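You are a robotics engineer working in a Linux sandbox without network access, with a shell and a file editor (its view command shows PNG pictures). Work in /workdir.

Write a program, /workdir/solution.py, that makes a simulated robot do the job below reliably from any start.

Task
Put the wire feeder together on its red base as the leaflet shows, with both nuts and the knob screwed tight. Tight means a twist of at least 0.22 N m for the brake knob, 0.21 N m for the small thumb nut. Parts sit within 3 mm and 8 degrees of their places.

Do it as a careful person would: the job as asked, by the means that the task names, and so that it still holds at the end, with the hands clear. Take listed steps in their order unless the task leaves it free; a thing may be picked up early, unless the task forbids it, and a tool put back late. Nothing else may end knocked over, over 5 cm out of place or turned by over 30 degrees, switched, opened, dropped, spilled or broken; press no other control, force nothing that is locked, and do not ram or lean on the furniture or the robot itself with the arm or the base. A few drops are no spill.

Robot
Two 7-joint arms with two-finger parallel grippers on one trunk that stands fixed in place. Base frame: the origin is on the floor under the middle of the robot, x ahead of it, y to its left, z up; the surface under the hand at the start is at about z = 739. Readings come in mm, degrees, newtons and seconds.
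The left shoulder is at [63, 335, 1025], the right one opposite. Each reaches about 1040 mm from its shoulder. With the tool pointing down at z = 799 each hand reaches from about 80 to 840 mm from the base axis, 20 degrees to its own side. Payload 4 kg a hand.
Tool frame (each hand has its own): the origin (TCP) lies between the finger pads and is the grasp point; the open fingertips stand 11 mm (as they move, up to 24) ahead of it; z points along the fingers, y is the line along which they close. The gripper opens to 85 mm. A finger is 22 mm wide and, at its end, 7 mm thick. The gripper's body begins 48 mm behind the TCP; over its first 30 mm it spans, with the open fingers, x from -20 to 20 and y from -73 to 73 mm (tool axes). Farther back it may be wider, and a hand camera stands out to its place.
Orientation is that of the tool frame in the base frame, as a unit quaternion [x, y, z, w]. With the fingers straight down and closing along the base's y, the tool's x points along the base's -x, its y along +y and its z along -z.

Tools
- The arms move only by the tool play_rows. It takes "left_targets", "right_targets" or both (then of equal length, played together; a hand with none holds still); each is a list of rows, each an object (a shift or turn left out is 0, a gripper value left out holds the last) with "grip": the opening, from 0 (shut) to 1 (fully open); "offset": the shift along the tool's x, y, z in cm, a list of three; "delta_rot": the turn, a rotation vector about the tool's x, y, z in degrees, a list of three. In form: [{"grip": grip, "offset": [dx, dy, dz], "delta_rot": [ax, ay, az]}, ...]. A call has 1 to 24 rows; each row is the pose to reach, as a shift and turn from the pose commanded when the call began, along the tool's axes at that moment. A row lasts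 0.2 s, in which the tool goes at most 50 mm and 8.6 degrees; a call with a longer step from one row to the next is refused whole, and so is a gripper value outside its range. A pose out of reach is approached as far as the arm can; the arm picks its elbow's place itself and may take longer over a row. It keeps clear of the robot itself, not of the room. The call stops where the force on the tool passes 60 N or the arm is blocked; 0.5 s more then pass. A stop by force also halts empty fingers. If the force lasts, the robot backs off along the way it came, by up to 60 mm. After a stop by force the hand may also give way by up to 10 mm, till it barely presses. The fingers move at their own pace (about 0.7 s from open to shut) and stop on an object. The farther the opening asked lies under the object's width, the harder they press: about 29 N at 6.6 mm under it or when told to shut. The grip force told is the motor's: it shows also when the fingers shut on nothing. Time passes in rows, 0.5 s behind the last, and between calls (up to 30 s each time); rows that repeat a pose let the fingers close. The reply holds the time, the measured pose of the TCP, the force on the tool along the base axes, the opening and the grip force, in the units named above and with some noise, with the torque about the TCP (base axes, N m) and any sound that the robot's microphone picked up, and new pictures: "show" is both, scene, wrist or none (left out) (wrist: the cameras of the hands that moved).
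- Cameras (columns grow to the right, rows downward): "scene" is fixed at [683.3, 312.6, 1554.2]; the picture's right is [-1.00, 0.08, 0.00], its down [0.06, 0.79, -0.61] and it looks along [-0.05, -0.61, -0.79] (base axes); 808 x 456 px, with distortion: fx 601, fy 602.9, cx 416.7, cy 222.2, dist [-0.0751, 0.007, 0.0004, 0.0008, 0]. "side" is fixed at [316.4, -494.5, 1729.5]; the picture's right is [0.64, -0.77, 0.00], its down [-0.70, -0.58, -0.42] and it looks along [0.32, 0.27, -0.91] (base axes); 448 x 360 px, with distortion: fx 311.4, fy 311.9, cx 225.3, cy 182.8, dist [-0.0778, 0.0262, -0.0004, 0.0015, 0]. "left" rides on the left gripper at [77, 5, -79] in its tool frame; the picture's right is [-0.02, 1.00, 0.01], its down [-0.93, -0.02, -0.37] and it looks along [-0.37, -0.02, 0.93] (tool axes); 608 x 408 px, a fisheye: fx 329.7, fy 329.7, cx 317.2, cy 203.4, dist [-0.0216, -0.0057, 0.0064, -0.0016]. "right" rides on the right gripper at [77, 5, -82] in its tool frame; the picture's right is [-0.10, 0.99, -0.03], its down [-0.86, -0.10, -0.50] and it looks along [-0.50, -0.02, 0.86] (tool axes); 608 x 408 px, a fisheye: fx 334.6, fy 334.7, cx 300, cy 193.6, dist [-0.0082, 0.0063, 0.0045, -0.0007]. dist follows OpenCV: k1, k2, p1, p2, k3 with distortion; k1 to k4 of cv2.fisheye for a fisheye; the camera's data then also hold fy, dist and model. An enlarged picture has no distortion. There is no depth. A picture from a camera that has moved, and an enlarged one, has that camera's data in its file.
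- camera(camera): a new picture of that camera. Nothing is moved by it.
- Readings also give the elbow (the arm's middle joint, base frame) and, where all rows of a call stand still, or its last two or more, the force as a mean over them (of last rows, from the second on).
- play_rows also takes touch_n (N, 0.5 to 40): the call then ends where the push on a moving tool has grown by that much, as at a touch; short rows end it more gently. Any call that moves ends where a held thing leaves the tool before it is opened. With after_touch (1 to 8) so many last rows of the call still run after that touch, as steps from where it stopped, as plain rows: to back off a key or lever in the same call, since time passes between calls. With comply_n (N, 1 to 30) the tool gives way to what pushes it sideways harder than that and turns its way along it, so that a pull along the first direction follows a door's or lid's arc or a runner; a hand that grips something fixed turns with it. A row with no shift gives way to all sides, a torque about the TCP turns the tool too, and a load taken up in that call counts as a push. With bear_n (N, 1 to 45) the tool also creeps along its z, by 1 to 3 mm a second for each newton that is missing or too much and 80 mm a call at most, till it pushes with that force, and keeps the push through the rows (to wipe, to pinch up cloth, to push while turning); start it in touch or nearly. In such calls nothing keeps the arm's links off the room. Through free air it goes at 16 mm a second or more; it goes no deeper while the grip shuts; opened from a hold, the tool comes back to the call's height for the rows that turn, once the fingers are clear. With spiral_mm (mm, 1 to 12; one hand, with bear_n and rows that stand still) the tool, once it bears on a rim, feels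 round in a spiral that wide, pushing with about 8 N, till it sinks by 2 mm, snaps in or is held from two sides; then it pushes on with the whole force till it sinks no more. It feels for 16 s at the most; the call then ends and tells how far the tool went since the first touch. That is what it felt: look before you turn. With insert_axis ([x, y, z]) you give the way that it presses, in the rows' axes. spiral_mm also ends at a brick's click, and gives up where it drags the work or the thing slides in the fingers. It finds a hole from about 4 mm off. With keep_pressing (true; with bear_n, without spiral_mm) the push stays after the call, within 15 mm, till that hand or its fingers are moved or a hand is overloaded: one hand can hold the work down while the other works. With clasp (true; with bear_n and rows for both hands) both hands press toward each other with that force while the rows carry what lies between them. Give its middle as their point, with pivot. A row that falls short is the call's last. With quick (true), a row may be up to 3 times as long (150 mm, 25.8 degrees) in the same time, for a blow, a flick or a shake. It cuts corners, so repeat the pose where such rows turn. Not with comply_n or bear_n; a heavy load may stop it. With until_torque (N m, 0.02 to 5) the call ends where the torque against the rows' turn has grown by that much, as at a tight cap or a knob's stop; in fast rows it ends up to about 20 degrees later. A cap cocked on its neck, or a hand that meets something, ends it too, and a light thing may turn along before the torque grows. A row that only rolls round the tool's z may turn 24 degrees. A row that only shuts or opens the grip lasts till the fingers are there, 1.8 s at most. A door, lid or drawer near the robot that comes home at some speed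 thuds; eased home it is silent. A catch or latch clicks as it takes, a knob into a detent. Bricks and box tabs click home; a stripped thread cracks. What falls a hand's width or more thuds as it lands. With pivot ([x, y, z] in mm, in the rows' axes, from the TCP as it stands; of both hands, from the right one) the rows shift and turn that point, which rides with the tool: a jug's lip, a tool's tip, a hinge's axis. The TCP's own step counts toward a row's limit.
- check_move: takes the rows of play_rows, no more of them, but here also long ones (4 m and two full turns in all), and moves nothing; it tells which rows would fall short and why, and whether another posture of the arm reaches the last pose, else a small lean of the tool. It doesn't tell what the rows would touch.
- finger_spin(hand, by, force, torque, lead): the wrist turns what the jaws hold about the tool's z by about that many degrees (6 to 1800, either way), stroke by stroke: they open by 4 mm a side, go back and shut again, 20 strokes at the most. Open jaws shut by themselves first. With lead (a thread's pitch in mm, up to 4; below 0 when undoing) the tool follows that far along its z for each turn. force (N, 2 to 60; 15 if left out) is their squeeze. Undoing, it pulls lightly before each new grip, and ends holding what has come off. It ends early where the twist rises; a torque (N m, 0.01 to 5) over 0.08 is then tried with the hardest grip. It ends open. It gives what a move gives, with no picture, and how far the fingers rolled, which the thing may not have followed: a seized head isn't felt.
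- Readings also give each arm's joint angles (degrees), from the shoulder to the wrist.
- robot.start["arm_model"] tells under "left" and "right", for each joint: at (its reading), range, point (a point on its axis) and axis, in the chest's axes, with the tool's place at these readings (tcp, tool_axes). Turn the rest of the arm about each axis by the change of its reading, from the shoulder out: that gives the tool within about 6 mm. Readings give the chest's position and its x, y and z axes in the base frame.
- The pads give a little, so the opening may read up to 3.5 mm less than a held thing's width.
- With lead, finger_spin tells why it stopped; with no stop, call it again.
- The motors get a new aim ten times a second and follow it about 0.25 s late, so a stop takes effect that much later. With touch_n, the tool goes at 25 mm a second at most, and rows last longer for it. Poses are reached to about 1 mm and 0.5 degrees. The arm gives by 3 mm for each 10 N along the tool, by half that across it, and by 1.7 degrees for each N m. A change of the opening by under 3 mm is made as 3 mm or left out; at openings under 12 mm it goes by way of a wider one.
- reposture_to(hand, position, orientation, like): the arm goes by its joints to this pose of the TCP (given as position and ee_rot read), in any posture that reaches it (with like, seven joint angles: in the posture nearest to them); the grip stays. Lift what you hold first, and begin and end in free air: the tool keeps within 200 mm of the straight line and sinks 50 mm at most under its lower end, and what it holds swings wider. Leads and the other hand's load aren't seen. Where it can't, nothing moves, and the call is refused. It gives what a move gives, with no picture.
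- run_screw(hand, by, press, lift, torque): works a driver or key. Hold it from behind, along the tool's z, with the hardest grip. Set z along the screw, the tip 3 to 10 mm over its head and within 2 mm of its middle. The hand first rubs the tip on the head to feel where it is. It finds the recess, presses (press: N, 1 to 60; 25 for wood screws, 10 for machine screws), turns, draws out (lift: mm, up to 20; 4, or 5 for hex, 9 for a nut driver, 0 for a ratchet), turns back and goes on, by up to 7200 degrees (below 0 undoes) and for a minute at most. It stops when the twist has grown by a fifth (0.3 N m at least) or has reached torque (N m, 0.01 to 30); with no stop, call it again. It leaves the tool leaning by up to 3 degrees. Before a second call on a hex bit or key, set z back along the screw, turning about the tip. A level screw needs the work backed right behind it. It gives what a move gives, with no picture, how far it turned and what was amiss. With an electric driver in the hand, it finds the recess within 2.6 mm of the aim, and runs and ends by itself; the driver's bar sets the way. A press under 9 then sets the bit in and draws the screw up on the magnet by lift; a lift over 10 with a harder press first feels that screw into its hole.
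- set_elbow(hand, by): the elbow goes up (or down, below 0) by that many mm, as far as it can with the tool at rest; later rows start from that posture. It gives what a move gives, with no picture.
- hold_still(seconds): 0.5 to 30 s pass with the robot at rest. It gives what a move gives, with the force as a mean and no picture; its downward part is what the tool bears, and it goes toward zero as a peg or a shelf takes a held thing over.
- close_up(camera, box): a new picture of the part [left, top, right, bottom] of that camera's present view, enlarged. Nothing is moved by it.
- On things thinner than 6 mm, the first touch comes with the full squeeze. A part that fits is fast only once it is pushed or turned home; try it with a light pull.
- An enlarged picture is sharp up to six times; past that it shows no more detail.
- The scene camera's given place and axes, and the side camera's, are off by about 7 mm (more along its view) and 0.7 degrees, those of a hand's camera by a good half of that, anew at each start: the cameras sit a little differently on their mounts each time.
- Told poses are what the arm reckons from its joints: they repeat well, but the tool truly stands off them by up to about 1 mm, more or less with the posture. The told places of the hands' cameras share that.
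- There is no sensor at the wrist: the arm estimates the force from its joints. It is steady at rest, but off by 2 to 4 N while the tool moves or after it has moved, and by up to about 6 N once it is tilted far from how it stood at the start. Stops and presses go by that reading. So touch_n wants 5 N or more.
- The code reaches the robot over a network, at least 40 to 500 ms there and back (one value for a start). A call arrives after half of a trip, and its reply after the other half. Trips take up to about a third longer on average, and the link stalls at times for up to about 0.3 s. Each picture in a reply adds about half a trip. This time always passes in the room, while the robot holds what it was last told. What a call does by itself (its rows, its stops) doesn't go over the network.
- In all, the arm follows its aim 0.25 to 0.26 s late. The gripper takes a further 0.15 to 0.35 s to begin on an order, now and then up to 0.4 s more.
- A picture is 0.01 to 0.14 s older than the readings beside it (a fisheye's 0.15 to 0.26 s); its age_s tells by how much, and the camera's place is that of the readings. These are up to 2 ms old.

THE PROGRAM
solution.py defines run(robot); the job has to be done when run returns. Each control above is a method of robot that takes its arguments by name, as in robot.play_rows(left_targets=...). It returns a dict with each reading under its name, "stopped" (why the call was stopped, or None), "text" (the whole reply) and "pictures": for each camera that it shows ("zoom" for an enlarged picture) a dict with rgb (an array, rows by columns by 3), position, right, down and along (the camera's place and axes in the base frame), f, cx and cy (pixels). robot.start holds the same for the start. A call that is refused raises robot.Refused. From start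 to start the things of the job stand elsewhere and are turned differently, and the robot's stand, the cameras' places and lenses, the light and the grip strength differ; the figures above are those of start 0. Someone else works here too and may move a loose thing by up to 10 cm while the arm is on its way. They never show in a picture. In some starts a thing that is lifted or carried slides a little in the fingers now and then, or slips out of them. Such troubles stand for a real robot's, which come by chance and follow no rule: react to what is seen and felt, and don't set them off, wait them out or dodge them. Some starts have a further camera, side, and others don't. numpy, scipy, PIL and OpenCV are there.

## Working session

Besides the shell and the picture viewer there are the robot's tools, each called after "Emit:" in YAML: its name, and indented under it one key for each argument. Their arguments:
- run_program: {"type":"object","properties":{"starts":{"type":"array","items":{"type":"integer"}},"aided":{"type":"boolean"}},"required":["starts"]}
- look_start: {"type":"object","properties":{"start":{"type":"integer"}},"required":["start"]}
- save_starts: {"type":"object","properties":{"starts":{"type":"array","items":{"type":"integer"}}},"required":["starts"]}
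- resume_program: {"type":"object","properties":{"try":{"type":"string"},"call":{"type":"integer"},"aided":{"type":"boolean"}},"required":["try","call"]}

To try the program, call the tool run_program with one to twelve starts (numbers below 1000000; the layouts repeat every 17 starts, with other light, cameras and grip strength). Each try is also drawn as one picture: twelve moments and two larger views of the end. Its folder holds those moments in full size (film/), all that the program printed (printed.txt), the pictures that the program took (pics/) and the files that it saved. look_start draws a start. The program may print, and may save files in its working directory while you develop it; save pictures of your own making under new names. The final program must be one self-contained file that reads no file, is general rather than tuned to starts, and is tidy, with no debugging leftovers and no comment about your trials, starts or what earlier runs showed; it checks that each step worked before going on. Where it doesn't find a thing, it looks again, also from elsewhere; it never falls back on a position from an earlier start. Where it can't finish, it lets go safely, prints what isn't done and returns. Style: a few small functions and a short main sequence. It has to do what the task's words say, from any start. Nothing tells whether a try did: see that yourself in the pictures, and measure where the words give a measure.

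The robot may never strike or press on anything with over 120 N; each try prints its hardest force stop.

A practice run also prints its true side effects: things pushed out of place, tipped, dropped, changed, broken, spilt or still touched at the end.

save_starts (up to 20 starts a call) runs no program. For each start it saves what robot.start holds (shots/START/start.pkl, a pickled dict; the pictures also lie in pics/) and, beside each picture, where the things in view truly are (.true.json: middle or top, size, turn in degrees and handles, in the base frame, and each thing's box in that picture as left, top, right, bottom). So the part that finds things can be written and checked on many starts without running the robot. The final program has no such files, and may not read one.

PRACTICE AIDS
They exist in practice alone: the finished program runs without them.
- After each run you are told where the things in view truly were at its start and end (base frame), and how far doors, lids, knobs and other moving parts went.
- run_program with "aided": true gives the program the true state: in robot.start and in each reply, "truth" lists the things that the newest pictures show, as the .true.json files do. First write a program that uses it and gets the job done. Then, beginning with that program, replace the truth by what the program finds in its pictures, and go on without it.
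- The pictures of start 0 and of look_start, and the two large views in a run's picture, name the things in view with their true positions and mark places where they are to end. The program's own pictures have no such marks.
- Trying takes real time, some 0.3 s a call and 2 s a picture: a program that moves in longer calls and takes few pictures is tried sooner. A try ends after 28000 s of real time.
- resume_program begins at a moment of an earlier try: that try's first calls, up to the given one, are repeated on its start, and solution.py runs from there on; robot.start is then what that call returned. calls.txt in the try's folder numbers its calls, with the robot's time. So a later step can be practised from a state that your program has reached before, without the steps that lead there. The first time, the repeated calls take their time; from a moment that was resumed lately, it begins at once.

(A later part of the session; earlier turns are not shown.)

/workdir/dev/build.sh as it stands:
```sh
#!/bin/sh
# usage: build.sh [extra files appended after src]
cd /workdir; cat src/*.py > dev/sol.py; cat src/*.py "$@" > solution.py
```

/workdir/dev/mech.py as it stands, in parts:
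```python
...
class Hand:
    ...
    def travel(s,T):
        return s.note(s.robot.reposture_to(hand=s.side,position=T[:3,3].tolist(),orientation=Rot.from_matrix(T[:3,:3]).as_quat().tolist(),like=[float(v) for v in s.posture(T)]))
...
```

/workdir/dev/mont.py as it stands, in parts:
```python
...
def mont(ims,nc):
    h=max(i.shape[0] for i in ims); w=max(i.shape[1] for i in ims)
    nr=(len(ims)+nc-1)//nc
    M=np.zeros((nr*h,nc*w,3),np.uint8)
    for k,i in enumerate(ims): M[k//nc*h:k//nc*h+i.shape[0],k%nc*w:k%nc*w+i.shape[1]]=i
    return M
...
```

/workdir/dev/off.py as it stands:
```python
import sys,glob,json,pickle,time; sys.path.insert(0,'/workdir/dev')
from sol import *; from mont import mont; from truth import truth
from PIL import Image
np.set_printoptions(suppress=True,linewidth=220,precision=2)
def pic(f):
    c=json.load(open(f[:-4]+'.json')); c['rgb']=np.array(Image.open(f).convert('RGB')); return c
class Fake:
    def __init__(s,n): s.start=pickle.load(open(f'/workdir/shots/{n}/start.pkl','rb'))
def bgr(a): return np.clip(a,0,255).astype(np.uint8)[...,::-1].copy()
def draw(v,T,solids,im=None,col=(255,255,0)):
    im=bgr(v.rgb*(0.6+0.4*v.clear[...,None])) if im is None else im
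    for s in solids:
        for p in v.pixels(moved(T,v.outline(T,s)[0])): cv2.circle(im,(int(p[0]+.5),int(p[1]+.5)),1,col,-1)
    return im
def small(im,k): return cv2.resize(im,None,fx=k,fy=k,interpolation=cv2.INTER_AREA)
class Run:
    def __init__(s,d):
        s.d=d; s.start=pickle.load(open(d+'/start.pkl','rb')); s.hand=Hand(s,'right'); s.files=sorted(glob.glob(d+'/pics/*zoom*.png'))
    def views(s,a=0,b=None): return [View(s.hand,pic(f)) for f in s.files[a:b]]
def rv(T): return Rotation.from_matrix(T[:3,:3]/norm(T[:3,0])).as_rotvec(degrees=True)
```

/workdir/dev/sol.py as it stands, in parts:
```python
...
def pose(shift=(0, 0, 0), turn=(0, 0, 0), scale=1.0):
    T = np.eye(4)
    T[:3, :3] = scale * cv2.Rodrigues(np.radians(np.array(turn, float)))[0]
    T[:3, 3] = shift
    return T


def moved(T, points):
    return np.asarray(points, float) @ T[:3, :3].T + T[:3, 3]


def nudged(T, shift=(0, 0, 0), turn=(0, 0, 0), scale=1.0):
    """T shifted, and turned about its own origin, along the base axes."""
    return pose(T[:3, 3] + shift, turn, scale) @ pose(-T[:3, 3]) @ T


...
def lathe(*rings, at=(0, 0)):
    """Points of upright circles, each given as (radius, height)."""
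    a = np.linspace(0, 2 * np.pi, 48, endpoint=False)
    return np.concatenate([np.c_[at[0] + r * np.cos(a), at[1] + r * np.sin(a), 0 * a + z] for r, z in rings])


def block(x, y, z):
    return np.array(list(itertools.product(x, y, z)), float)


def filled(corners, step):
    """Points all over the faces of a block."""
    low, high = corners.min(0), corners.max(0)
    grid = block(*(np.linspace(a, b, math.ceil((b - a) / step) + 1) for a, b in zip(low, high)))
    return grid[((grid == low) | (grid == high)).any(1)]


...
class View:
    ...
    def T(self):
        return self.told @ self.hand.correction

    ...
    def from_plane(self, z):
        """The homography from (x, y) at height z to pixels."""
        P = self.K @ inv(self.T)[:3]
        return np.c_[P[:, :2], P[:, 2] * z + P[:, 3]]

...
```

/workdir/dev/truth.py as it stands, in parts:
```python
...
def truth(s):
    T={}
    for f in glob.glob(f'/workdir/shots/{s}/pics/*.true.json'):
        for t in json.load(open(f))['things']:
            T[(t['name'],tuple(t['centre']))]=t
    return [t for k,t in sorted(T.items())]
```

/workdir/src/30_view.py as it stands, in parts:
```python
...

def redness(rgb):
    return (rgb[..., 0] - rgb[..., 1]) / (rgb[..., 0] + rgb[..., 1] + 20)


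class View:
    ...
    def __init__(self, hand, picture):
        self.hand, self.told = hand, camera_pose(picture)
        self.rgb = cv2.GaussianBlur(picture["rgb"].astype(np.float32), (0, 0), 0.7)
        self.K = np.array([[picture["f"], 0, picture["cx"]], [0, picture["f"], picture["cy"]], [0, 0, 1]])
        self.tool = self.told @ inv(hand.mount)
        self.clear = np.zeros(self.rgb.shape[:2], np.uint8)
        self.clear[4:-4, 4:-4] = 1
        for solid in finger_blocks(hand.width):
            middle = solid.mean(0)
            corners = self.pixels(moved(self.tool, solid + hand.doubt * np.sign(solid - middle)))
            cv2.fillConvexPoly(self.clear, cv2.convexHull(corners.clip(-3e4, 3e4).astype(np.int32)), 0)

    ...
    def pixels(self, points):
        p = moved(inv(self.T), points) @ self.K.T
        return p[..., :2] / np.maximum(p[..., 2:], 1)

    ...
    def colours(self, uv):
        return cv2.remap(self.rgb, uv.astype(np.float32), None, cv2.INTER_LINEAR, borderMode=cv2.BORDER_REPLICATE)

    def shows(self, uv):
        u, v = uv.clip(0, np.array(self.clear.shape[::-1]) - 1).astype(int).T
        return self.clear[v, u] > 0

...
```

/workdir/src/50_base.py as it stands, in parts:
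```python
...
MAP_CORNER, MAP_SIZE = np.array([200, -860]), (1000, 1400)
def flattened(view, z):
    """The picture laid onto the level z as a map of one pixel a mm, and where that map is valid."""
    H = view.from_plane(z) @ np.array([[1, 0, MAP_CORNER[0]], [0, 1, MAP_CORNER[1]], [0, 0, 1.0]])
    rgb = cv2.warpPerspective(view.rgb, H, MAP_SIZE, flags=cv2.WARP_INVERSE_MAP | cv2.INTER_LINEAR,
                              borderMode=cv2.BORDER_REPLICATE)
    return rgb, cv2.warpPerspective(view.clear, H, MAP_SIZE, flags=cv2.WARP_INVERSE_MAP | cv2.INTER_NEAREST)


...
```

```bash
cd /workdir && mkdir -p data && for s in $(seq 0 16); do ln -sfn $(ls -d /workdir/runs/01[45]_start$s) data/$s; done
cat >> dev/off.py <<'E'
def load(s):
    r=Run(f'/workdir/data/{s}'); V=r.views(); base,r.hand.correction=pickle.load(open(r.d+'/cal.pkl','rb')); r.hand.doubt=0.7
    return r.hand,base,V
E
python3 - <<'E'
import sys; sys.path.insert(0,'dev')
from off import *
ims=[]
for s in (3,13):
    hand,base,V=load(s)
    M=[flattened(v,base[2,3]) for v in V[:14]]
    n=sum(m[1] for m in M); a=sum(m[0]*m[1][...,None] for m in M)/np.maximum(n,1)[...,None]
    ims.append(small(bgr(a),.6))
ims.append(small(cv2.applyColorMap((n*22).astype(np.uint8),cv2.COLORMAP_JET),.6)); print(n.max(),[round(v.K[0,0]) for v in V])
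cv2.imwrite('view/a.png',mont(ims,3))
cv2.imwrite('view/b.png',mont([small(bgr(v.rgb),.42) for v in V[:14]],7))
E
```

```text
9 [462, 462, 460, 460, 461, 462, 461, 461, 462, 462, 461, 460, 461, 461, 374, 493, 375, 409, 496]
```

View /workdir/view/a.png

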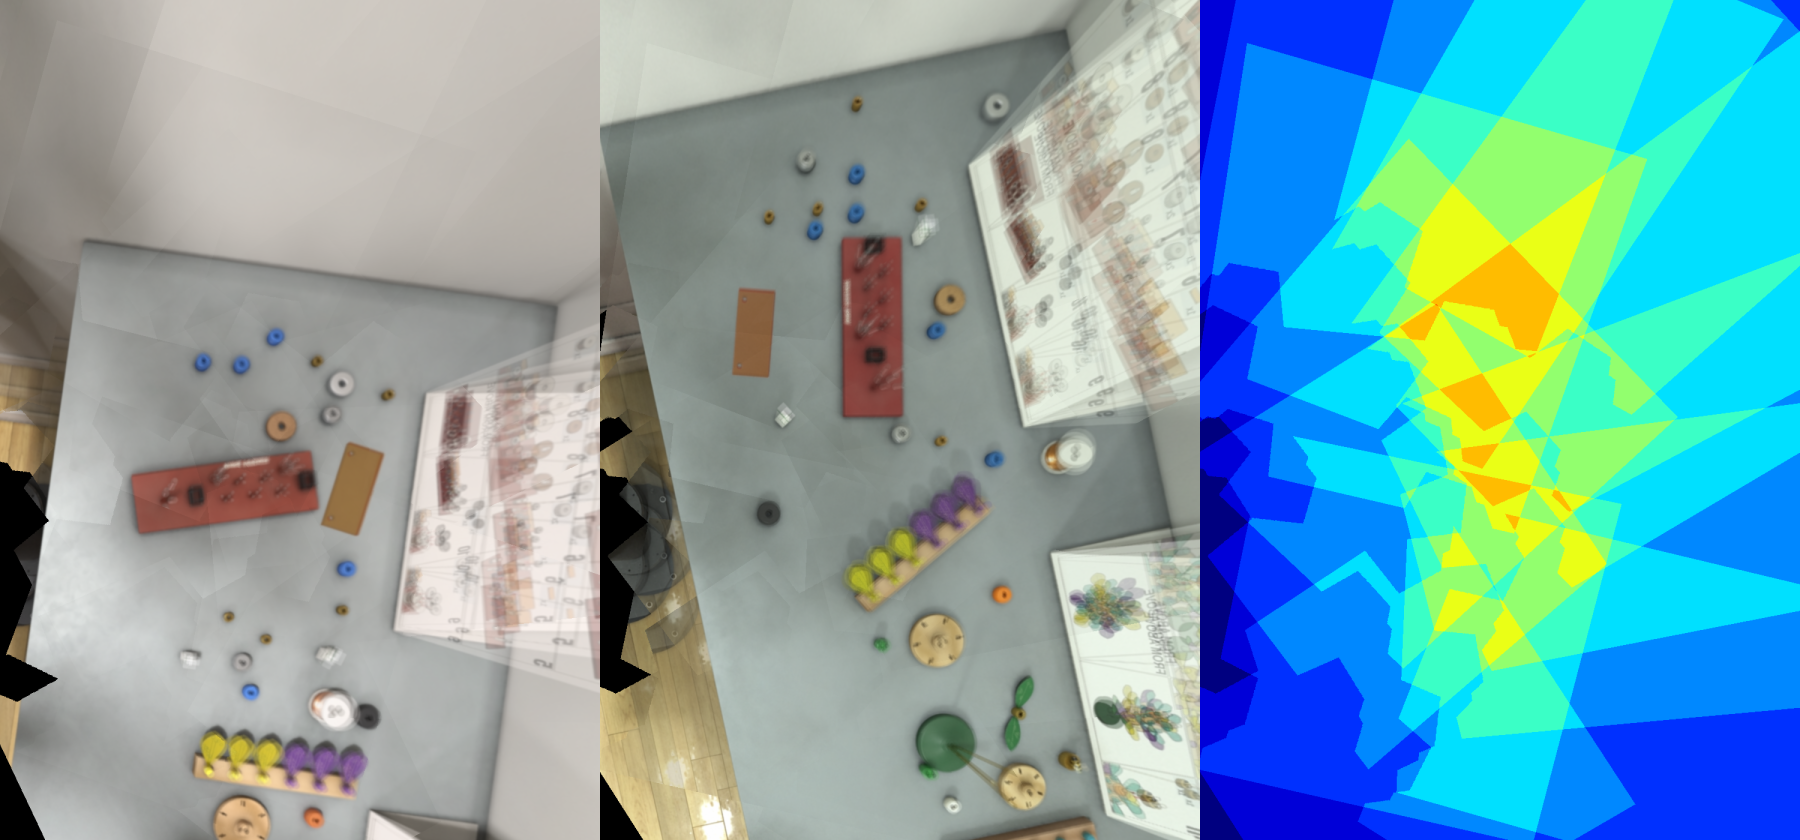

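View /workdir/view/b.png

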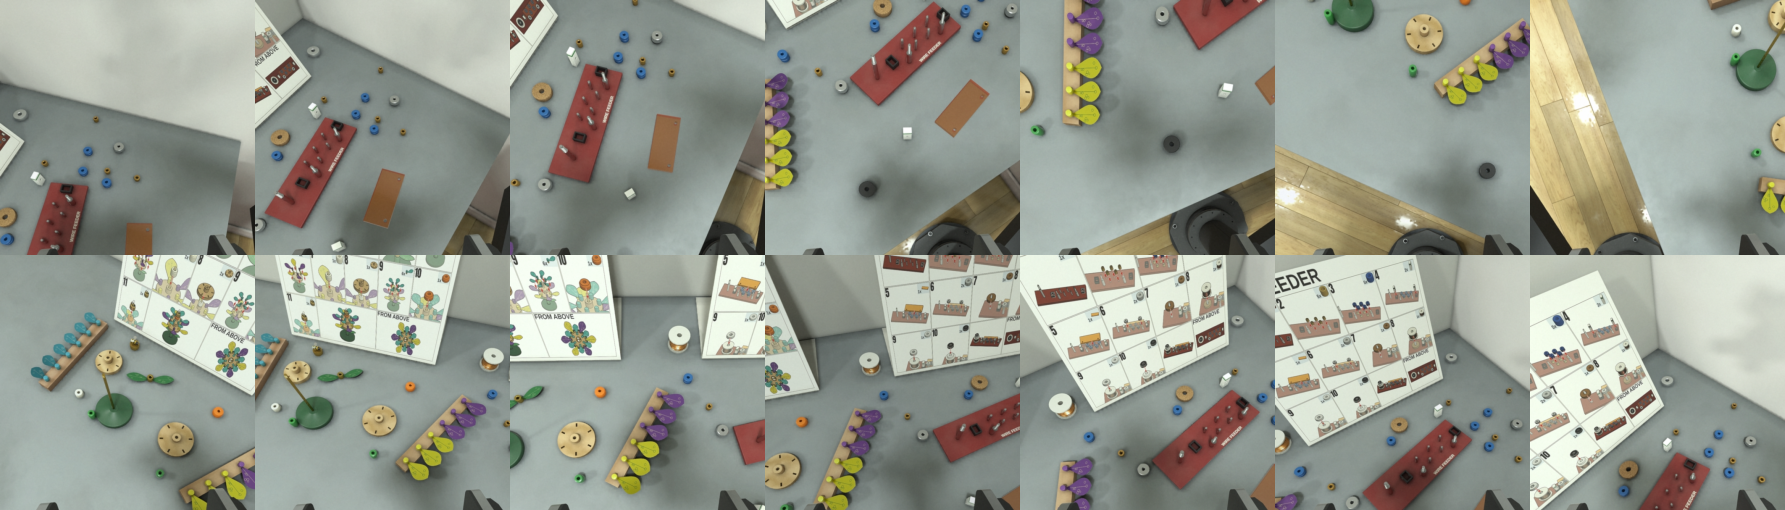

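```bash
cd /workdir && python3 - <<'E'
import sys; sys.path.insert(0,'dev')
from off import *
sift=cv2.SIFT_create()
hand,base,V=load(13); ref=bgr(V[10].rgb); 
H0=cv2.getPerspectiveTransform(np.float32([[278,20],[315,290],[600,255],[608,-55]]),np.float32([[0,0],[0,330],[380,330],[340,0]]))
ref=cv2.warpPerspective(ref,H0,(520,335)); k0,d0=sift.detectAndCompute(ref,None)
ims=[]
for s in range(17):
    hand,base,V=load(s); best=(0,None)
    for v in V[8:14]:
        im=bgr(v.rgb); k,d=sift.detectAndCompute(im,None)
        m=[a for a,b in cv2.BFMatcher().knnMatch(d,d0,k=2) if a.distance<.75*b.distance]
        if len(m)<8: continue
        H,ok=cv2.findHomography(np.float32([k[a.queryIdx].pt for a in m]),np.float32([k0[a.trainIdx].pt for a in m]),cv2.RANSAC,3)
        if H is None or ok.sum()<12: continue
        w=cv2.warpPerspective(im,H,(520,335)); sc=(w[100:].sum(2)>0).mean()**8*ok.sum()**.3
        if sc>best[0]: best=(sc,w)
    ims.append(small(best[1][100:],.75))
cv2.imwrite('view/a.png',mont(ims,4))
E
```

```text
(no output)
```

View /workdir/view/a.png

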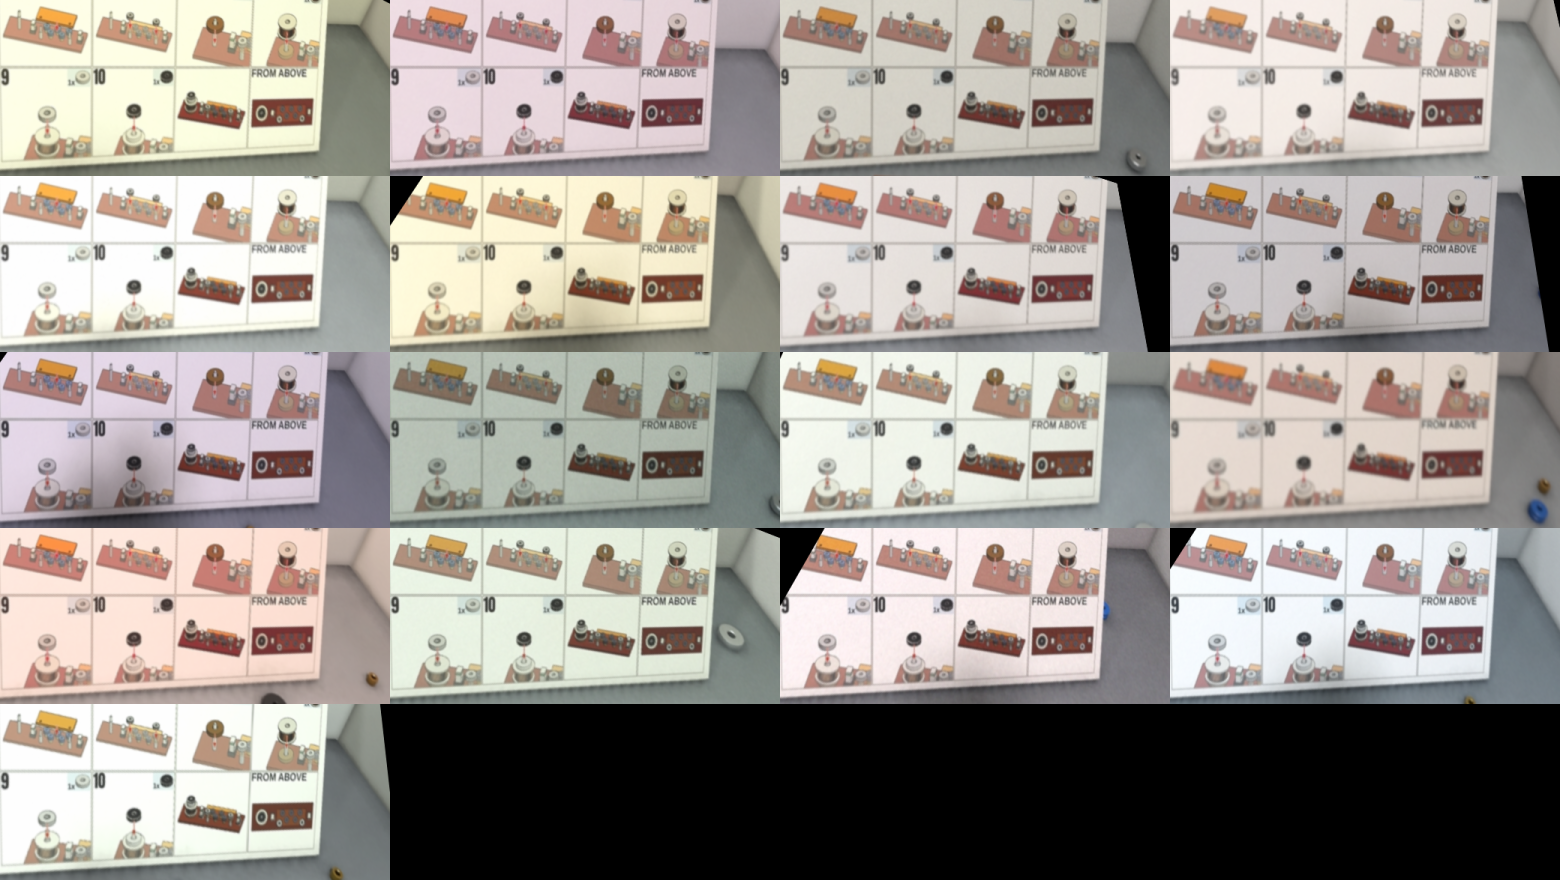

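```bash
cd /workdir
cat > dev/t_relief.py <<'E'
import sys; sys.path.insert(0,'/workdir/dev')
from off import *
def relief(views, table):
    eye = pose(np.mean([view.T[:3, 3] for view in views], 0), (180, 0, 0)) @ pose(turn=(0, 32, 0))
    P = np.array([[260, 0, 300], [0, 260, 380], [0, 0, 1]]) @ inv(eye)[:3]
    size=(580,840)
    details=[]
    for view in views:
        shade=np.log(view.rgb+25)
        d=cv2.GaussianBlur(shade,(0,0),1.0)-cv2.GaussianBlur(shade,(0,0),2.2)
        d/=np.sqrt(cv2.GaussianBlur((d*d).sum(2),(0,0),3)+0.008**2)[...,None]
        details.append(np.dstack([d,view.clear])*view.clear[...,None])
    best=np.zeros(size[::-1],np.float32); level=best.copy(); N=best.copy()
    for z in table+np.arange(-8,300,4):
        back=inv(np.c_[P[:,:2],P[:,2]*z+P[:,3]])
        total=np.zeros((*size[::-1],4),np.float32); power=total.copy()
        for view,d in zip(views,details):
            w=cv2.warpPerspective(d,view.from_plane(z)@back,size,flags=cv2.WARP_INVERSE_MAP|cv2.INTER_LINEAR)
            cv2.accumulate(w,total); power+=w*w
        n=total[...,3]; p=power[...,:3].sum(2); cross=((total[...,:3]**2).sum(2)-p)/np.maximum(n-1,1)
        sc=cv2.GaussianBlur(cross,(0,0),2)/(cv2.GaussianBlur(p,(0,0),2)+0.05*n+0.3)
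        m=sc>best; best[m]=sc[m]; level[m]=z; N[m]=n[m]
    return best,level,N,P,eye
if __name__=='__main__':
  for s in map(int,sys.argv[1:]):
    hand,base,V=load(s); t=time.process_time(); r=relief(V[:14],base[2,3]); print(time.process_time()-t); pickle.dump(r,open(f'/workdir/data/relief{s}.pkl','wb'))
E
python3 dev/t_relief.py 13 11 1 && cat > dev/t_show.py <<'E'
import sys; sys.path.insert(0,'/workdir/dev')
from off import *
ims=[]
for s in map(int,sys.argv[2:]):
    best,level,N,P,eye=pickle.load(open(f'/workdir/data/relief{s}.pkl','rb')); base,_=pickle.load(open(f'/workdir/data/{s}/cal.pkl','rb'))
    v,u=np.nonzero(best>float(sys.argv[1])); d=np.c_[u,v,0*u+1]@inv(P[:,:3]).T; p=eye[:3,3]+d*((level[v,u]-eye[2,3])/d[:,2])[:,None]
    p=p[np.argsort(p[:,2])]; h=p[:,2]-base[2,3]; ij=((p[:,:2]-MAP_CORNER)/2).astype(int); ok=(ij>=0).all(1)&(ij<(500,700)).all(1)
    im=np.zeros((700,500,3),np.uint8); col=cv2.applyColorMap((np.sqrt(np.clip(h+8,0,300)/300)*255).astype(np.uint8)[:,None],cv2.COLORMAP_TURBO)[:,0]
    im[ij[ok,1],ij[ok,0]]=col[ok]; ims.append(im)
cv2.imwrite('/workdir/view/a.png',mont(ims,3))
E
python3 dev/t_show.py 0.62 13 11 1
```

```text
10.659732733
10.975803941
10.922901588000002
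```

View /workdir/view/a.png

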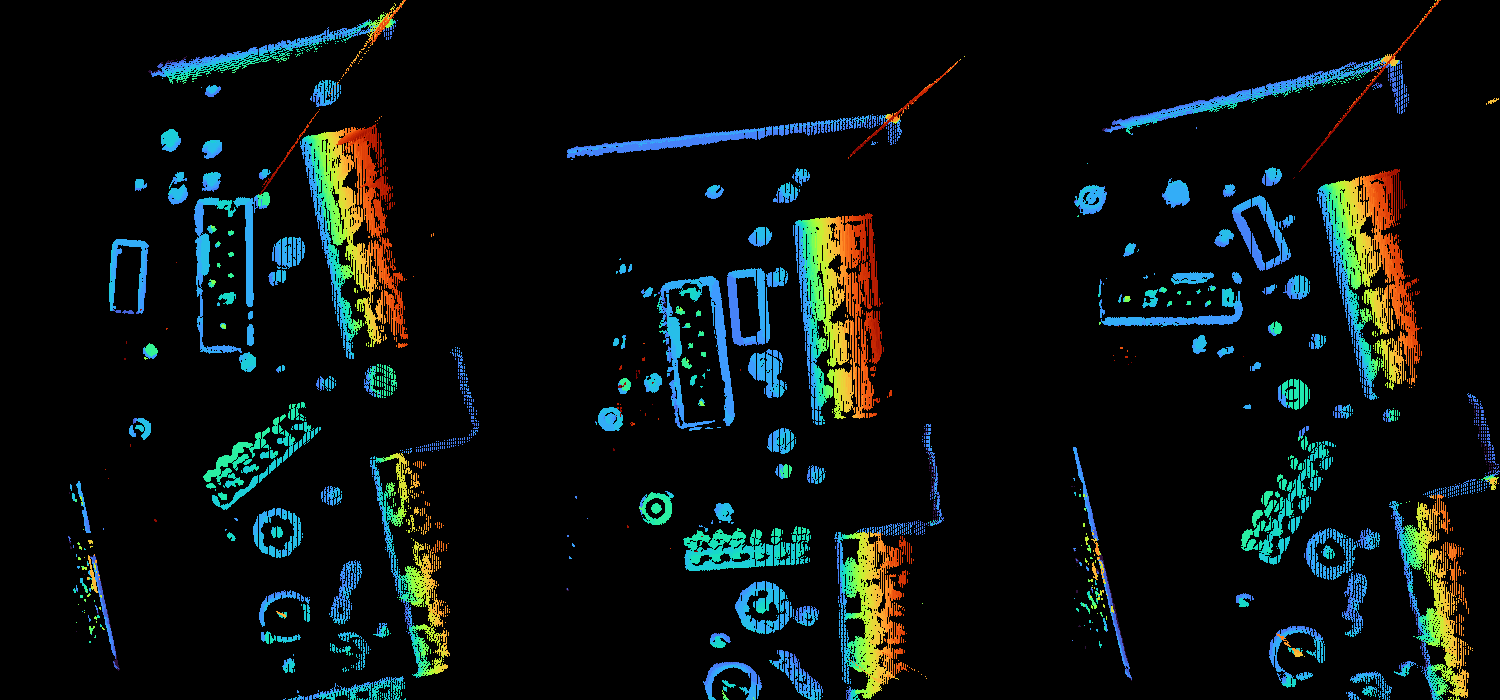

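```bash
cd /workdir && cat > src/60_room.py <<'E'
# ---------------------------------------------------------------- what is in the way

def blurred(image, sigma):
    return cv2.GaussianBlur(image, (0, 0), sigma)


def relief(views, table):
    """Points on the edges of all that stands on the table: along each ray, the level at which the views agree."""
    eye = pose(np.mean([view.T[:3, 3] for view in views], 0), (180, 0, 0)) @ pose(turn=(0, 32, 0))
    P, size, details = np.array([[260, 0, 300], [0, 260, 380], [0, 0, 1]]) @ inv(eye)[:3], (580, 840), []
    for view in views:
        shade = np.log(view.rgb.min(2) + 25)
        detail = blurred(shade, 1.0) - blurred(shade, 2.2)
        details.append(view.clear * detail / np.sqrt(blurred(detail ** 2, 3) + 0.005 ** 2))
    levels = table + np.arange(-20, 300, 4)
    best, usual, level, picture = np.zeros((4, *size[::-1]), np.float32)
    for z in levels:
        count, total, power = np.zeros((3, *size[::-1]), np.float32)
        for view, detail in zip(views, details):
            H = view.from_plane(z) @ inv(np.c_[P[:, :2], P[:, 2] * z + P[:, 3]])
            layer = warped(detail, H, size)
            count += layer != 0
            total += layer
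            power += layer ** 2
        agreement = blurred((total ** 2 - power) / np.maximum(count - 1, 1), 2) / (blurred(power, 2) + 0.05 * count + 0.3)
        usual += np.maximum(agreement, 0) / len(levels)
        better = agreement > best
        best[better], level[better], picture[better] = agreement[better], z, (total / (count + 0.01))[better]
    sure = np.where((best > 0.55) & (usual < 0.4 * best), level, 0).astype(np.int16)
    cv2.filterSpeckles(sure, 0, 90, 5)
    v, u = np.nonzero((sure > 0) & (np.hypot(*np.gradient(picture)) > 0.45))
    rays = np.c_[u, v, np.ones(len(u))] @ inv(P[:, :3]).T
    return eye[:3, 3] + rays * ((level[v, u] - eye[2, 3]) / rays[:, 2])[:, None]


E
python3 - <<'E'
p='/workdir/src/30_view.py'; s=open(p).read()
s=s.replace('def redness','''def warped(image, H, size, border=cv2.BORDER_CONSTANT):
    return cv2.warpPerspective(image, H, size, flags=cv2.WARP_INVERSE_MAP | cv2.INTER_LINEAR, borderMode=border)


def redness''',1); open(p,'w').write(s)
E
dev/build.sh; cat > dev/t_relief.py <<'E'
import sys; sys.path.insert(0,'/workdir/dev')
from off import *
cv2.setNumThreads(1)
for s in map(int,sys.argv[1:]):
    hand,base,V=load(s); t=time.process_time(); r=relief(V[:14],base[2,3]); print(s,round(time.process_time()-t,1),len(r),end='; '); np.save(f'/workdir/data/cloud{s}.npy',r)
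E
(python3 dev/t_relief.py 0 1 2 3 4 5 6 7 8 & python3 dev/t_relief.py 9 10 11 12 13 14 15 16; wait)
cat > dev/t_show.py <<'E'
import sys; sys.path.insert(0,'/workdir/dev')
from off import *
def cloudpic(p,table,c=3):
    p=p[np.argsort(p[:,2])]; h=p[:,2]-table; ij=((p[:,:2]-MAP_CORNER)/c).astype(int); ok=(ij>=0).all(1)&(ij<(1000//c,1400//c)).all(1)
    im=np.zeros((1400//c,1000//c,3),np.uint8); col=cv2.applyColorMap((np.sqrt(np.clip(h+8,0,300)/300)*255).astype(np.uint8)[:,None],cv2.COLORMAP_TURBO)[:,0]
    im[ij[ok,1],ij[ok,0]]=col[ok]; im[0]=im[:,0]=90; return im
if __name__=='__main__':
  ims=[]
  for s in map(int,sys.argv[1:]):
    base,_=pickle.load(open(f'/workdir/data/{s}/cal.pkl','rb')); ims.append(cloudpic(np.load(f'/workdir/data/cloud{s}.npy'),base[2,3])); cv2.putText(ims[-1],str(s),(3,15),0,.5,(255,255,255))
  cv2.imwrite('/workdir/view/a.png',mont(ims,6))
E
python3 dev/t_show.py $(seq 0 16)
```

```text
9 4.5 30823; 10 4.6 30162; 11 4.9 36863; 12 4.7 36642; 13 5.1 35609; 14 4.9 29102; 15 4.7 37625; 16 4.5 40877; 0 4.5 32785; 1 4.6 37018; 2 4.8 37143; 3 4.7 22912; 4 4.7 34712; 5 4.7 34188; 6 4.6 27689; 7 4.5 26625; 8 4.4 37470; 
```

View /workdir/view/a.png

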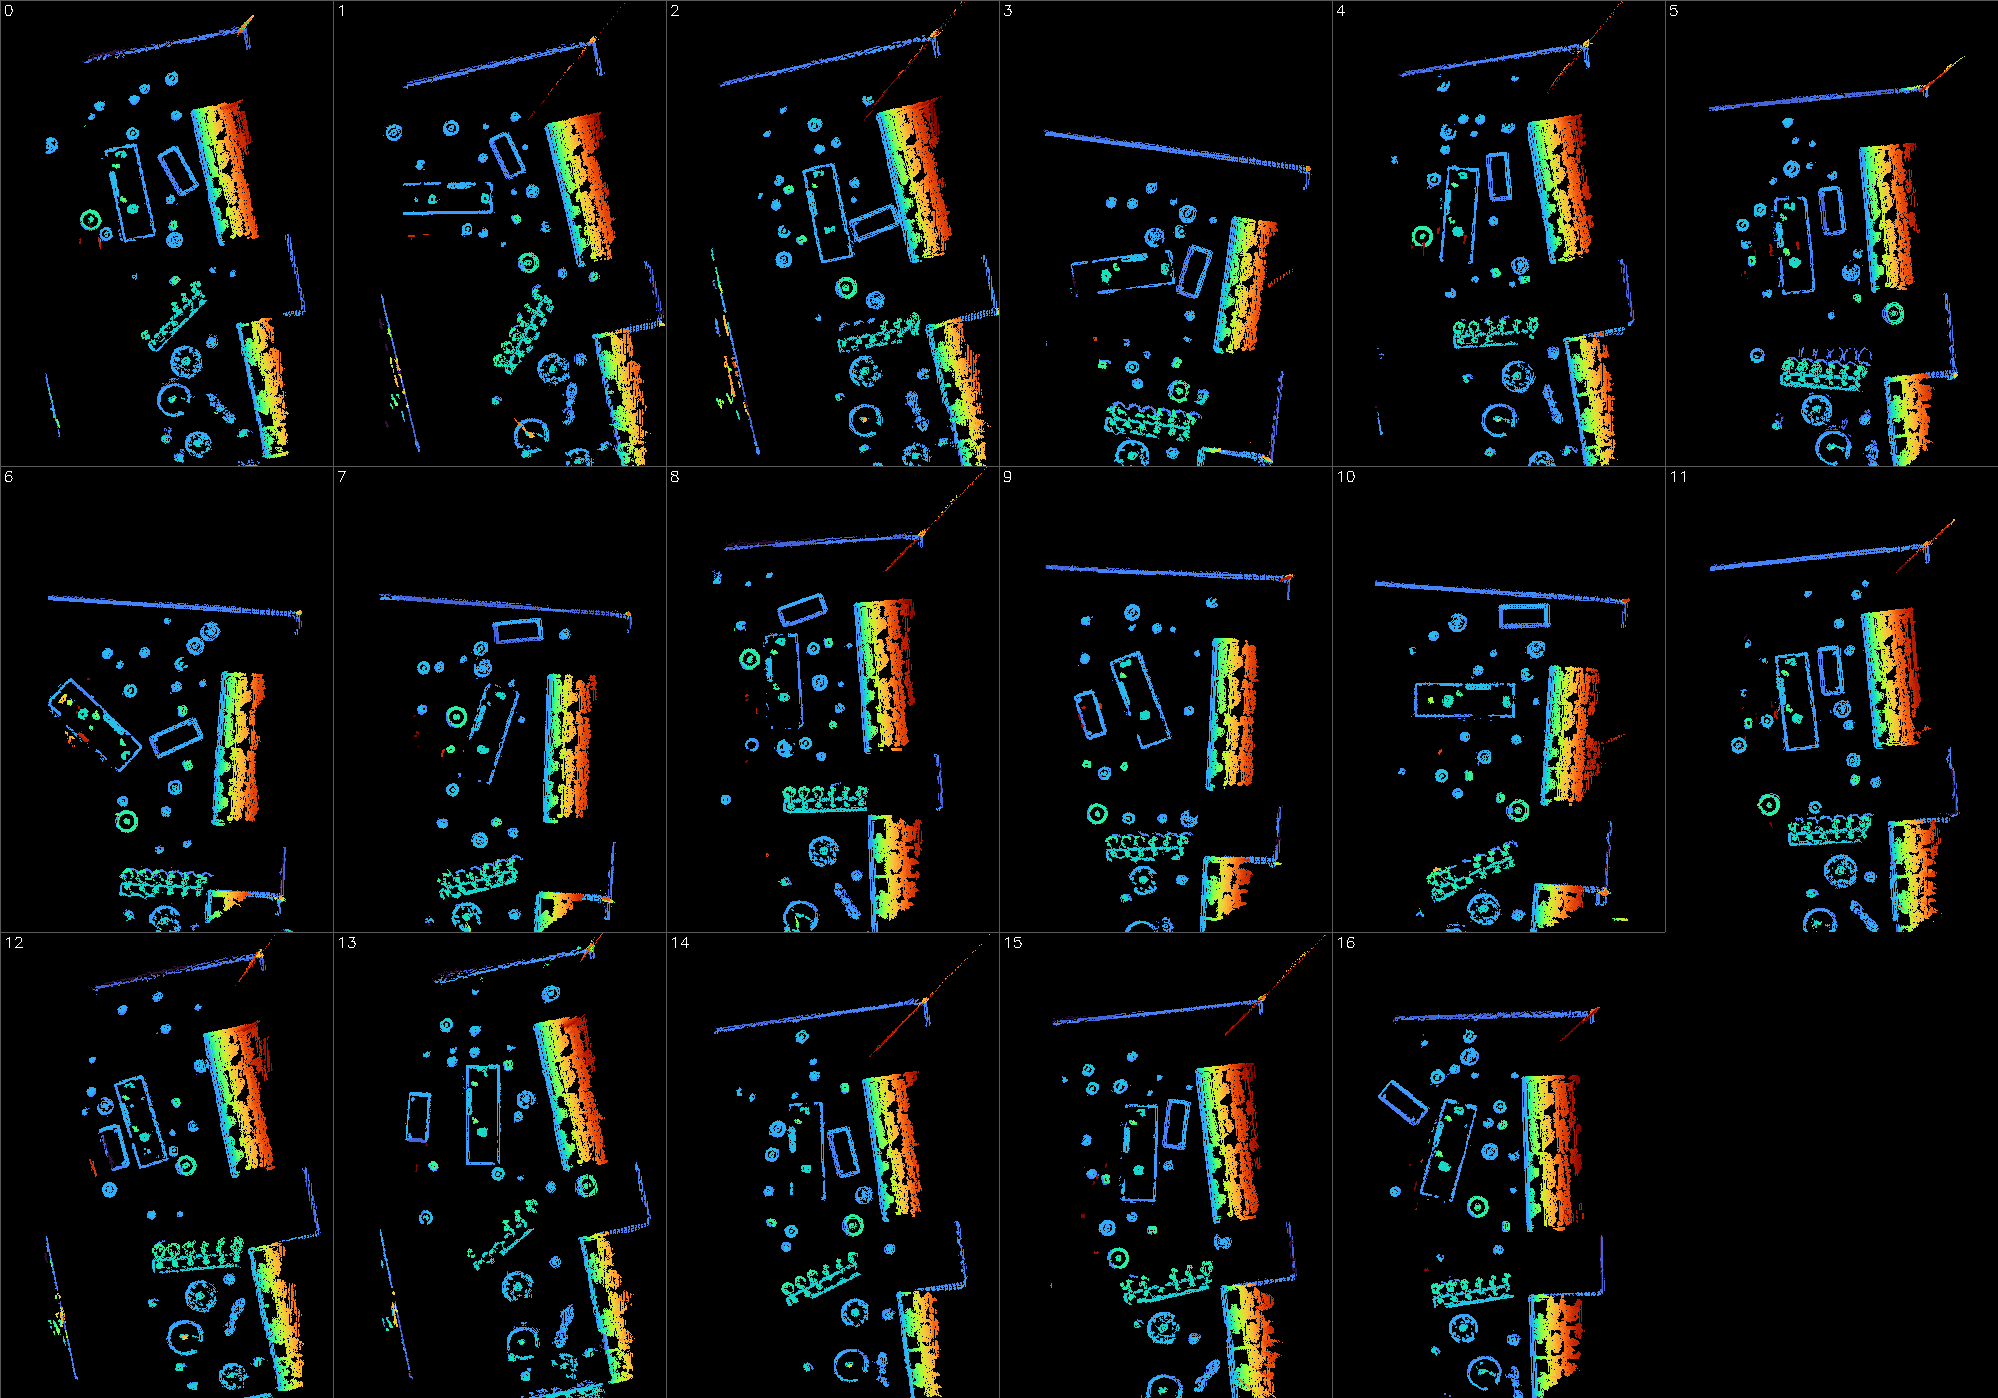

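```bash
cd /workdir
cat > src/20_kit.py <<'E'
# ---------------------------------------------------------------- the kit

TABLE_GUESS = 739.0
PLATE_TOP = 10.0
PLATE = block((-137.2, 137.2), (-44.65, 44.65), (2.8, 9.8))
PINS = [(-2.75 + 20 * i, -11.5 if i % 2 else 11.5) for i in range(5)]
POSTS = [(-14.75, -22.0), (89.25, -22.0)]
SOCKETS = [(-46.75, 0.0), (121.25, 0.0)]
SPINDLE = [(-94.75, 0.0)]
SOCKET_WALLS = [block((x - 9.3, x + 9.3), (-12.3, 12.3), (9.8, 19.8)) for x, _ in SOCKETS]
SHOULDERS = [lathe((6, 33), at=at) for at in POSTS]
BASE_OUTLINES = [(PLATE, 1)] + [(solid, -1) for solid in SOCKET_WALLS + SHOULDERS]
BASE_POINTS = np.concatenate(
    [filled(solid, 4) for solid in [PLATE] + SOCKET_WALLS]
    + [lathe(*((radius, z) for z in range(top, 10, -3)), at=at)[::6]
       for places, radius, top in ((PINS, 3, 32), (POSTS, 6, 33), (POSTS, 3, 52), (SPINDLE, 5, 72)) for at in places])


@dataclass(eq=False)
class Kind:
    """One step of the leaflet. A part's frame lies at its middle, with z up as it is to sit."""
    name: str
    size: tuple
    bore: float          # the radius of its holes
    warmth: tuple        # the range of its colour, from blue (below 0) to orange
    places: list         # where it goes on the base
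    seat: float          # the height of its underside there
    mouth: float         # the height at which its pin or socket begins
    toe: float           # how far over its underside the fingertips take it
    holes: tuple = ((0, 0),)
    collar: float = 0.0  # the height of a narrow collar under it
    pitch: float = 0.0
    twist: float = 0.0   # what makes it tight, in N m

    def __post_init__(self):
        self.half = x, y, z = np.array(self.size) / 2
        self.round = x == y
        self.body = block((-x, x), (-y, y), (-z, z))
        self.points = filled(self.body, 3)
        if self.round:
            self.body = lathe((x, self.collar + 0.5 - z), (x, z - 0.6), (x - 0.6, z))
            self.points = lathe(*((x, level) for level in np.linspace(-z, z, 6)))
        self.outlines = [(solid, 0) for solid in [self.body] + [lathe((self.bore, z - 0.8), at=at) for at in self.holes]]


LEAFLET = [
    Kind("brass bush", (14, 14, 10), 3.4, (0.1, 0.9), PINS, seat=10, mouth=32.4, toe=2),
    Kind("roller", (22, 22, 12), 3.4, (-0.9, -0.1), PINS, seat=20, mouth=32.4, toe=4.5),
    Kind("wire guide", (12, 18, 34), 0, (-0.1, 0.1), SOCKETS, seat=10, mouth=20, toe=17, holes=()),
    Kind("cover", (131, 55, 8), 3.7, (0.1, 0.9), [(37.25, -4)], seat=33, mouth=52, toe=1.5, holes=((-52, -18), (52, -18))),
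    Kind("thumb nut", (26, 26, 13.5), 3.35, (-0.1, 0.1), POSTS, seat=41, mouth=52, toe=5, collar=3.5, pitch=1.0, twist=0.21),
    Kind("cork ring", (44, 44, 9), 5.5, (0.1, 0.9), SPINDLE, seat=10, mouth=72, toe=2),
    Kind("spool", (52, 52, 30), 5.5, (-0.1, 0.1), SPINDLE, seat=19, mouth=72, toe=2),
    Kind("pressure ring", (36, 36, 9), 5.5, (-0.1, 0.1), SPINDLE, seat=49, mouth=72, toe=2),
    Kind("brake knob", (34, 34, 14), 4.35, (-0.1, 0.1), SPINDLE, seat=58, mouth=72, toe=5, collar=4, pitch=1.25, twist=0.22),
]


E
cat > src/70_parts.py <<'E'
# ---------------------------------------------------------------- finding the parts

def edge_directions(shade):
    """The doubled direction of the edges as a vector, of length near 1 on the crest of a clear edge."""
    gx, gy = (cv2.Sobel(shade, cv2.CV_32F, *order, scale=1 / 8) for order in ((1, 0), (0, 1)))
    power = gx * gx + gy * gy
    return np.array([gx * gx - gy * gy, 2 * gx * gy]) / (cv2.dilate(power, np.ones((3, 3))) + 0.012 ** 2)


def stencil(kind, T, cell):
    """The edge directions of a part in the pose T as seen from straight above."""
    reach = int(norm(T[:3, :3] @ kind.half) / cell) + 4
    image = np.zeros((8 * reach + 4,) * 2, np.float32)
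    for number, (solid, _) in enumerate(kind.outlines if abs(T[2, 2]) > 0.5 else kind.outlines[:1]):
        corners = 4 * (solid @ T[:2, :3].T / cell + reach) + 2
        cv2.fillConvexPoly(image, cv2.convexHull(corners.astype(np.int32)), float(number == 0))
    edges = edge_directions(cv2.resize(image, None, fx=0.25, fy=0.25, interpolation=cv2.INTER_AREA))
    return edges / norm(edges, axis=0).sum()


def matches(views, kind, lying, reach, cell):
    """Scored poses in which the part may be, within `reach` of the pose `lying` and on the same face."""
    corner, size = lying[:2, 3] - reach, (int(2 * reach / cell),) * 2
    grid = np.array([[cell, 0, corner[0]], [0, cell, corner[1]], [0, 0, 1]])
    level = lying[2, 3] if kind.round and abs(lying[2, 2]) < 0.5 else moved(lying, kind.body)[:, 2].max() - 0.5
    edges, count = 0, 0
    for view in views:
        H = view.from_plane(level) @ grid
        shown = warped(view.clear, H, size)
        edges, count = edges + shown * edge_directions(warped(view.shade, H, size, cv2.BORDER_REPLICATE)), count + shown
    edges /= np.maximum(count, min(len(views), 3))
    turns = [0] if kind.round and abs(lying[2, 2]) > 0.5 else np.arange(0, 180, math.degrees(2 * cell / kind.half.max()))
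    poses = [nudged(lying, turn=(0, 0, turn)) for turn in turns]
    scores = np.array([sum(cv2.filter2D(e, -1, s) for e, s in zip(edges, stencil(kind, T, cell))) for T in poses])
    best = scores.max(0)
    return [(best[v, u], nudged(poses[scores[:, v, u].argmax()], (u * cell - reach, v * cell - reach, 0)))
            for v, u in np.argwhere((best > 0.22) & (best == cv2.dilate(best, np.ones((21, 21)))))]


def colour_of(views, kind, T):
    top = moved(T, 0.7 * kind.points * (1, 1, 0) + (0, 0, kind.half[2]) * np.array(abs(T[2, 2]) > 0.5) * np.sign(T[2,2]))
    around = T[:3, 3] + lathe((kind.half.max() + 25, 0))
    return np.median([[np.median(view.colours(view.pixels(p)[None])[0], 0) for p in (top, around)]
                      for view in views if view.shows(view.pixels(top)).mean() > 0.5], 0)


E
python3 - <<'E'
p='/workdir/src/30_view.py'; s=open(p).read()
s=s.replace("        self.K =","        self.shade = np.log(self.rgb.min(2) + 25)\n        self.K =",1); open(p,'w').write(s)
p='/workdir/src/60_room.py'; s=open(p).read()
s=s.replace("        shade = np.log(view.rgb.min(2) + 25)\n","").replace("blurred(shade,","blurred(view.shade,"); open(p,'w').write(s)
E
dev/build.sh; cat > dev/t_parts.py <<'E'
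import sys; sys.path.insert(0,'/workdir/dev')
from off import *
cv2.setNumThreads(1)
for s in map(int,sys.argv[1:]):
    hand,base,V=load(s); V=V[:14]; sc=norm(base[:3,0]); out={}; t=time.process_time()
    for k in LEAFLET:
        m=sorted(matches(V,k,pose((650,-160,base[2,3]+sc*k.half[2]),scale=sc),650,max(1,k.half.max()/30)),key=lambda a:-a[0])[:len(k.places)+12]
        out[k.name]=[(a,T,colour_of(V,k,T)) for a,T in m]
    pickle.dump(out,open(f'/workdir/data/m{s}.pkl','wb'))
print(time.process_time()-t)
E
(python3 dev/t_parts.py 0 1 2 3 4 5 6 7 8 & python3 dev/t_parts.py 9 10 11 12 13 14 15 16; wait) 2>&1 | tail; python3 - <<'E'
import sys; sys.path.insert(0,'/workdir/dev')
from off import *
for s in (11,):
  for n,m in pickle.load(open(f'data/m{s}.pkl','rb')).items():
    print(n,' | '.join(f"{a:.2f} ({T[0,3]:.0f},{T[1,3]:.0f}) {(c[0]/c[1]).round(1)}" for a,T,c in m[:-9]))
E
```

```text
8.056517672999995
7.506455494999997
brass bush 0.52 (435,-178) [1.  0.7 0.5] | 0.49 (448,-327) [0.9 0.7 0.4] | 0.48 (628,-478) [0.8 0.6 0.4] | 0.46 (500,-283) [1.  0.8 0.5] | 0.42 (803,-510) [0.8 0.6 0.5] | 0.38 (640,427) [0.4 0.7 0.5] | 0.37 (899,315) [1.2 1.1 0.5] | 0.32 (420,-21) [0.7 0.7 0.7]
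roller 0.59 (754,-306) [0.3 0.6 1. ] | 0.59 (721,-387) [0.3 0.6 1. ] | 0.59 (750,-82) [0.4 0.6 1. ] | 0.58 (829,89) [0.3 0.6 1. ] | 0.58 (774,-474) [0.4 0.6 1. ] | 0.57 (812,372) [1.2 0.7 0.3] | 0.47 (434,-178) [0.9 0.8 0.7] | 0.45 (447,-326) [0.8 0.8 0.7]
wire guide 0.77 (449,-89) [1.5 1.5 1.4] | 0.70 (770,82) [1.5 1.4 1.4] | 0.36 (831,-334) [0.7 0.8 0.7] | 0.35 (908,270) [0.9 0.8 0.3] | 0.34 (817,-392) [0.8 0.5 0.5]
cover 0.58 (696,-245) [0.9 0.6 0.3] | 0.33 (753,-251) [1. 1. 1.] | 0.31 (622,-81) [0.8 0.4 0.5] | 0.31 (605,-229) [0.9 0.6 0.6]
thumb nut 0.55 (506,-95) [1.1 1.1 1.1] | 0.47 (650,164) [1. 1. 1.] | 0.44 (811,371) [1.2 0.7 0.3] | 0.41 (434,-177) [0.8 0.8 0.8] | 0.41 (447,-326) [0.9 0.9 0.8]
cork ring 0.63 (420,-22) [1.1 1.  1. ] | 0.61 (732,-130) [0.9 0.7 0.4] | 0.39 (760,22) [0.3 0.3 0.3] | 0.27 (813,362) [1.  0.8 0.8]
spool 
pressure ring 0.69 (421,-23) [1.1 1.  1. ] | 0.53 (764,22) [0.3 0.3 0.3] | 0.47 (506,-95) [1.  0.9 0.9] | 0.40 (650,165) [0.8 0.8 0.8]
brake knob 0.62 (762,22) [0.3 0.3 0.3] | 0.59 (420,-22) [1.1 1.  1. ] | 0.52 (505,-94) [0.9 0.9 0.9] | 0.44 (648,165) [0.8 0.9 0.9]
```

```bash
cd /workdir && python3 - <<'E'
import sys; sys.path.insert(0,'/workdir/dev')
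from off import *
ims=[]
for s in (11,3):
  hand,base,V=load(s); V=V[:14]; sc=norm(base[:3,0]); tr={t['name']:t['centre'] for t in truth(s)}; tr['nut']={11:(650,164),3:(751,-168)}[s]; row=[]
  for n,h in (('feed spool',30),('wide pressure ring',9),('nut',13.5),('brass bush',10),('grooved roller',12),('wire guide',34),('cork brake ring',9)):
    c=tr[n]; G=np.array([[1,0,c[0]-36],[0,1,c[1]-36],[0,0,1.]]); E=0;N=0;A=0
    for v in V:
        H=v.from_plane(base[2,3]+h*sc-.5)@G; sh=warped(v.clear,H,(72,72)); E=E+sh*edge_directions(warped(v.shade,H,(72,72),1)); N=N+sh; A=A+sh[...,None]*warped(v.rgb,H,(72,72))
    print(s,n,N[36,36],end='; ')
    a=bgr(A/np.maximum(N,1)[...,None]); e=bgr(np.dstack([norm(E,axis=0)/np.maximum(N,1)*255]*3)); ims.append(cv2.resize(np.vstack([a,e]),None,fx=2.5,fy=2.5))
cv2.imwrite('view/a.png',mont(ims,7))
E
```

```text
11 feed spool 3; 11 wide pressure ring 3; 11 nut 6; 11 brass bush 7; 11 grooved roller 7; 11 wire guide 6; 11 cork brake ring 7; 3 feed spool 5; 3 wide pressure ring 6; 3 nut 6; 3 brass bush 5; 3 grooved roller 6; 3 wire guide 5; 3 cork brake ring 9; 
```

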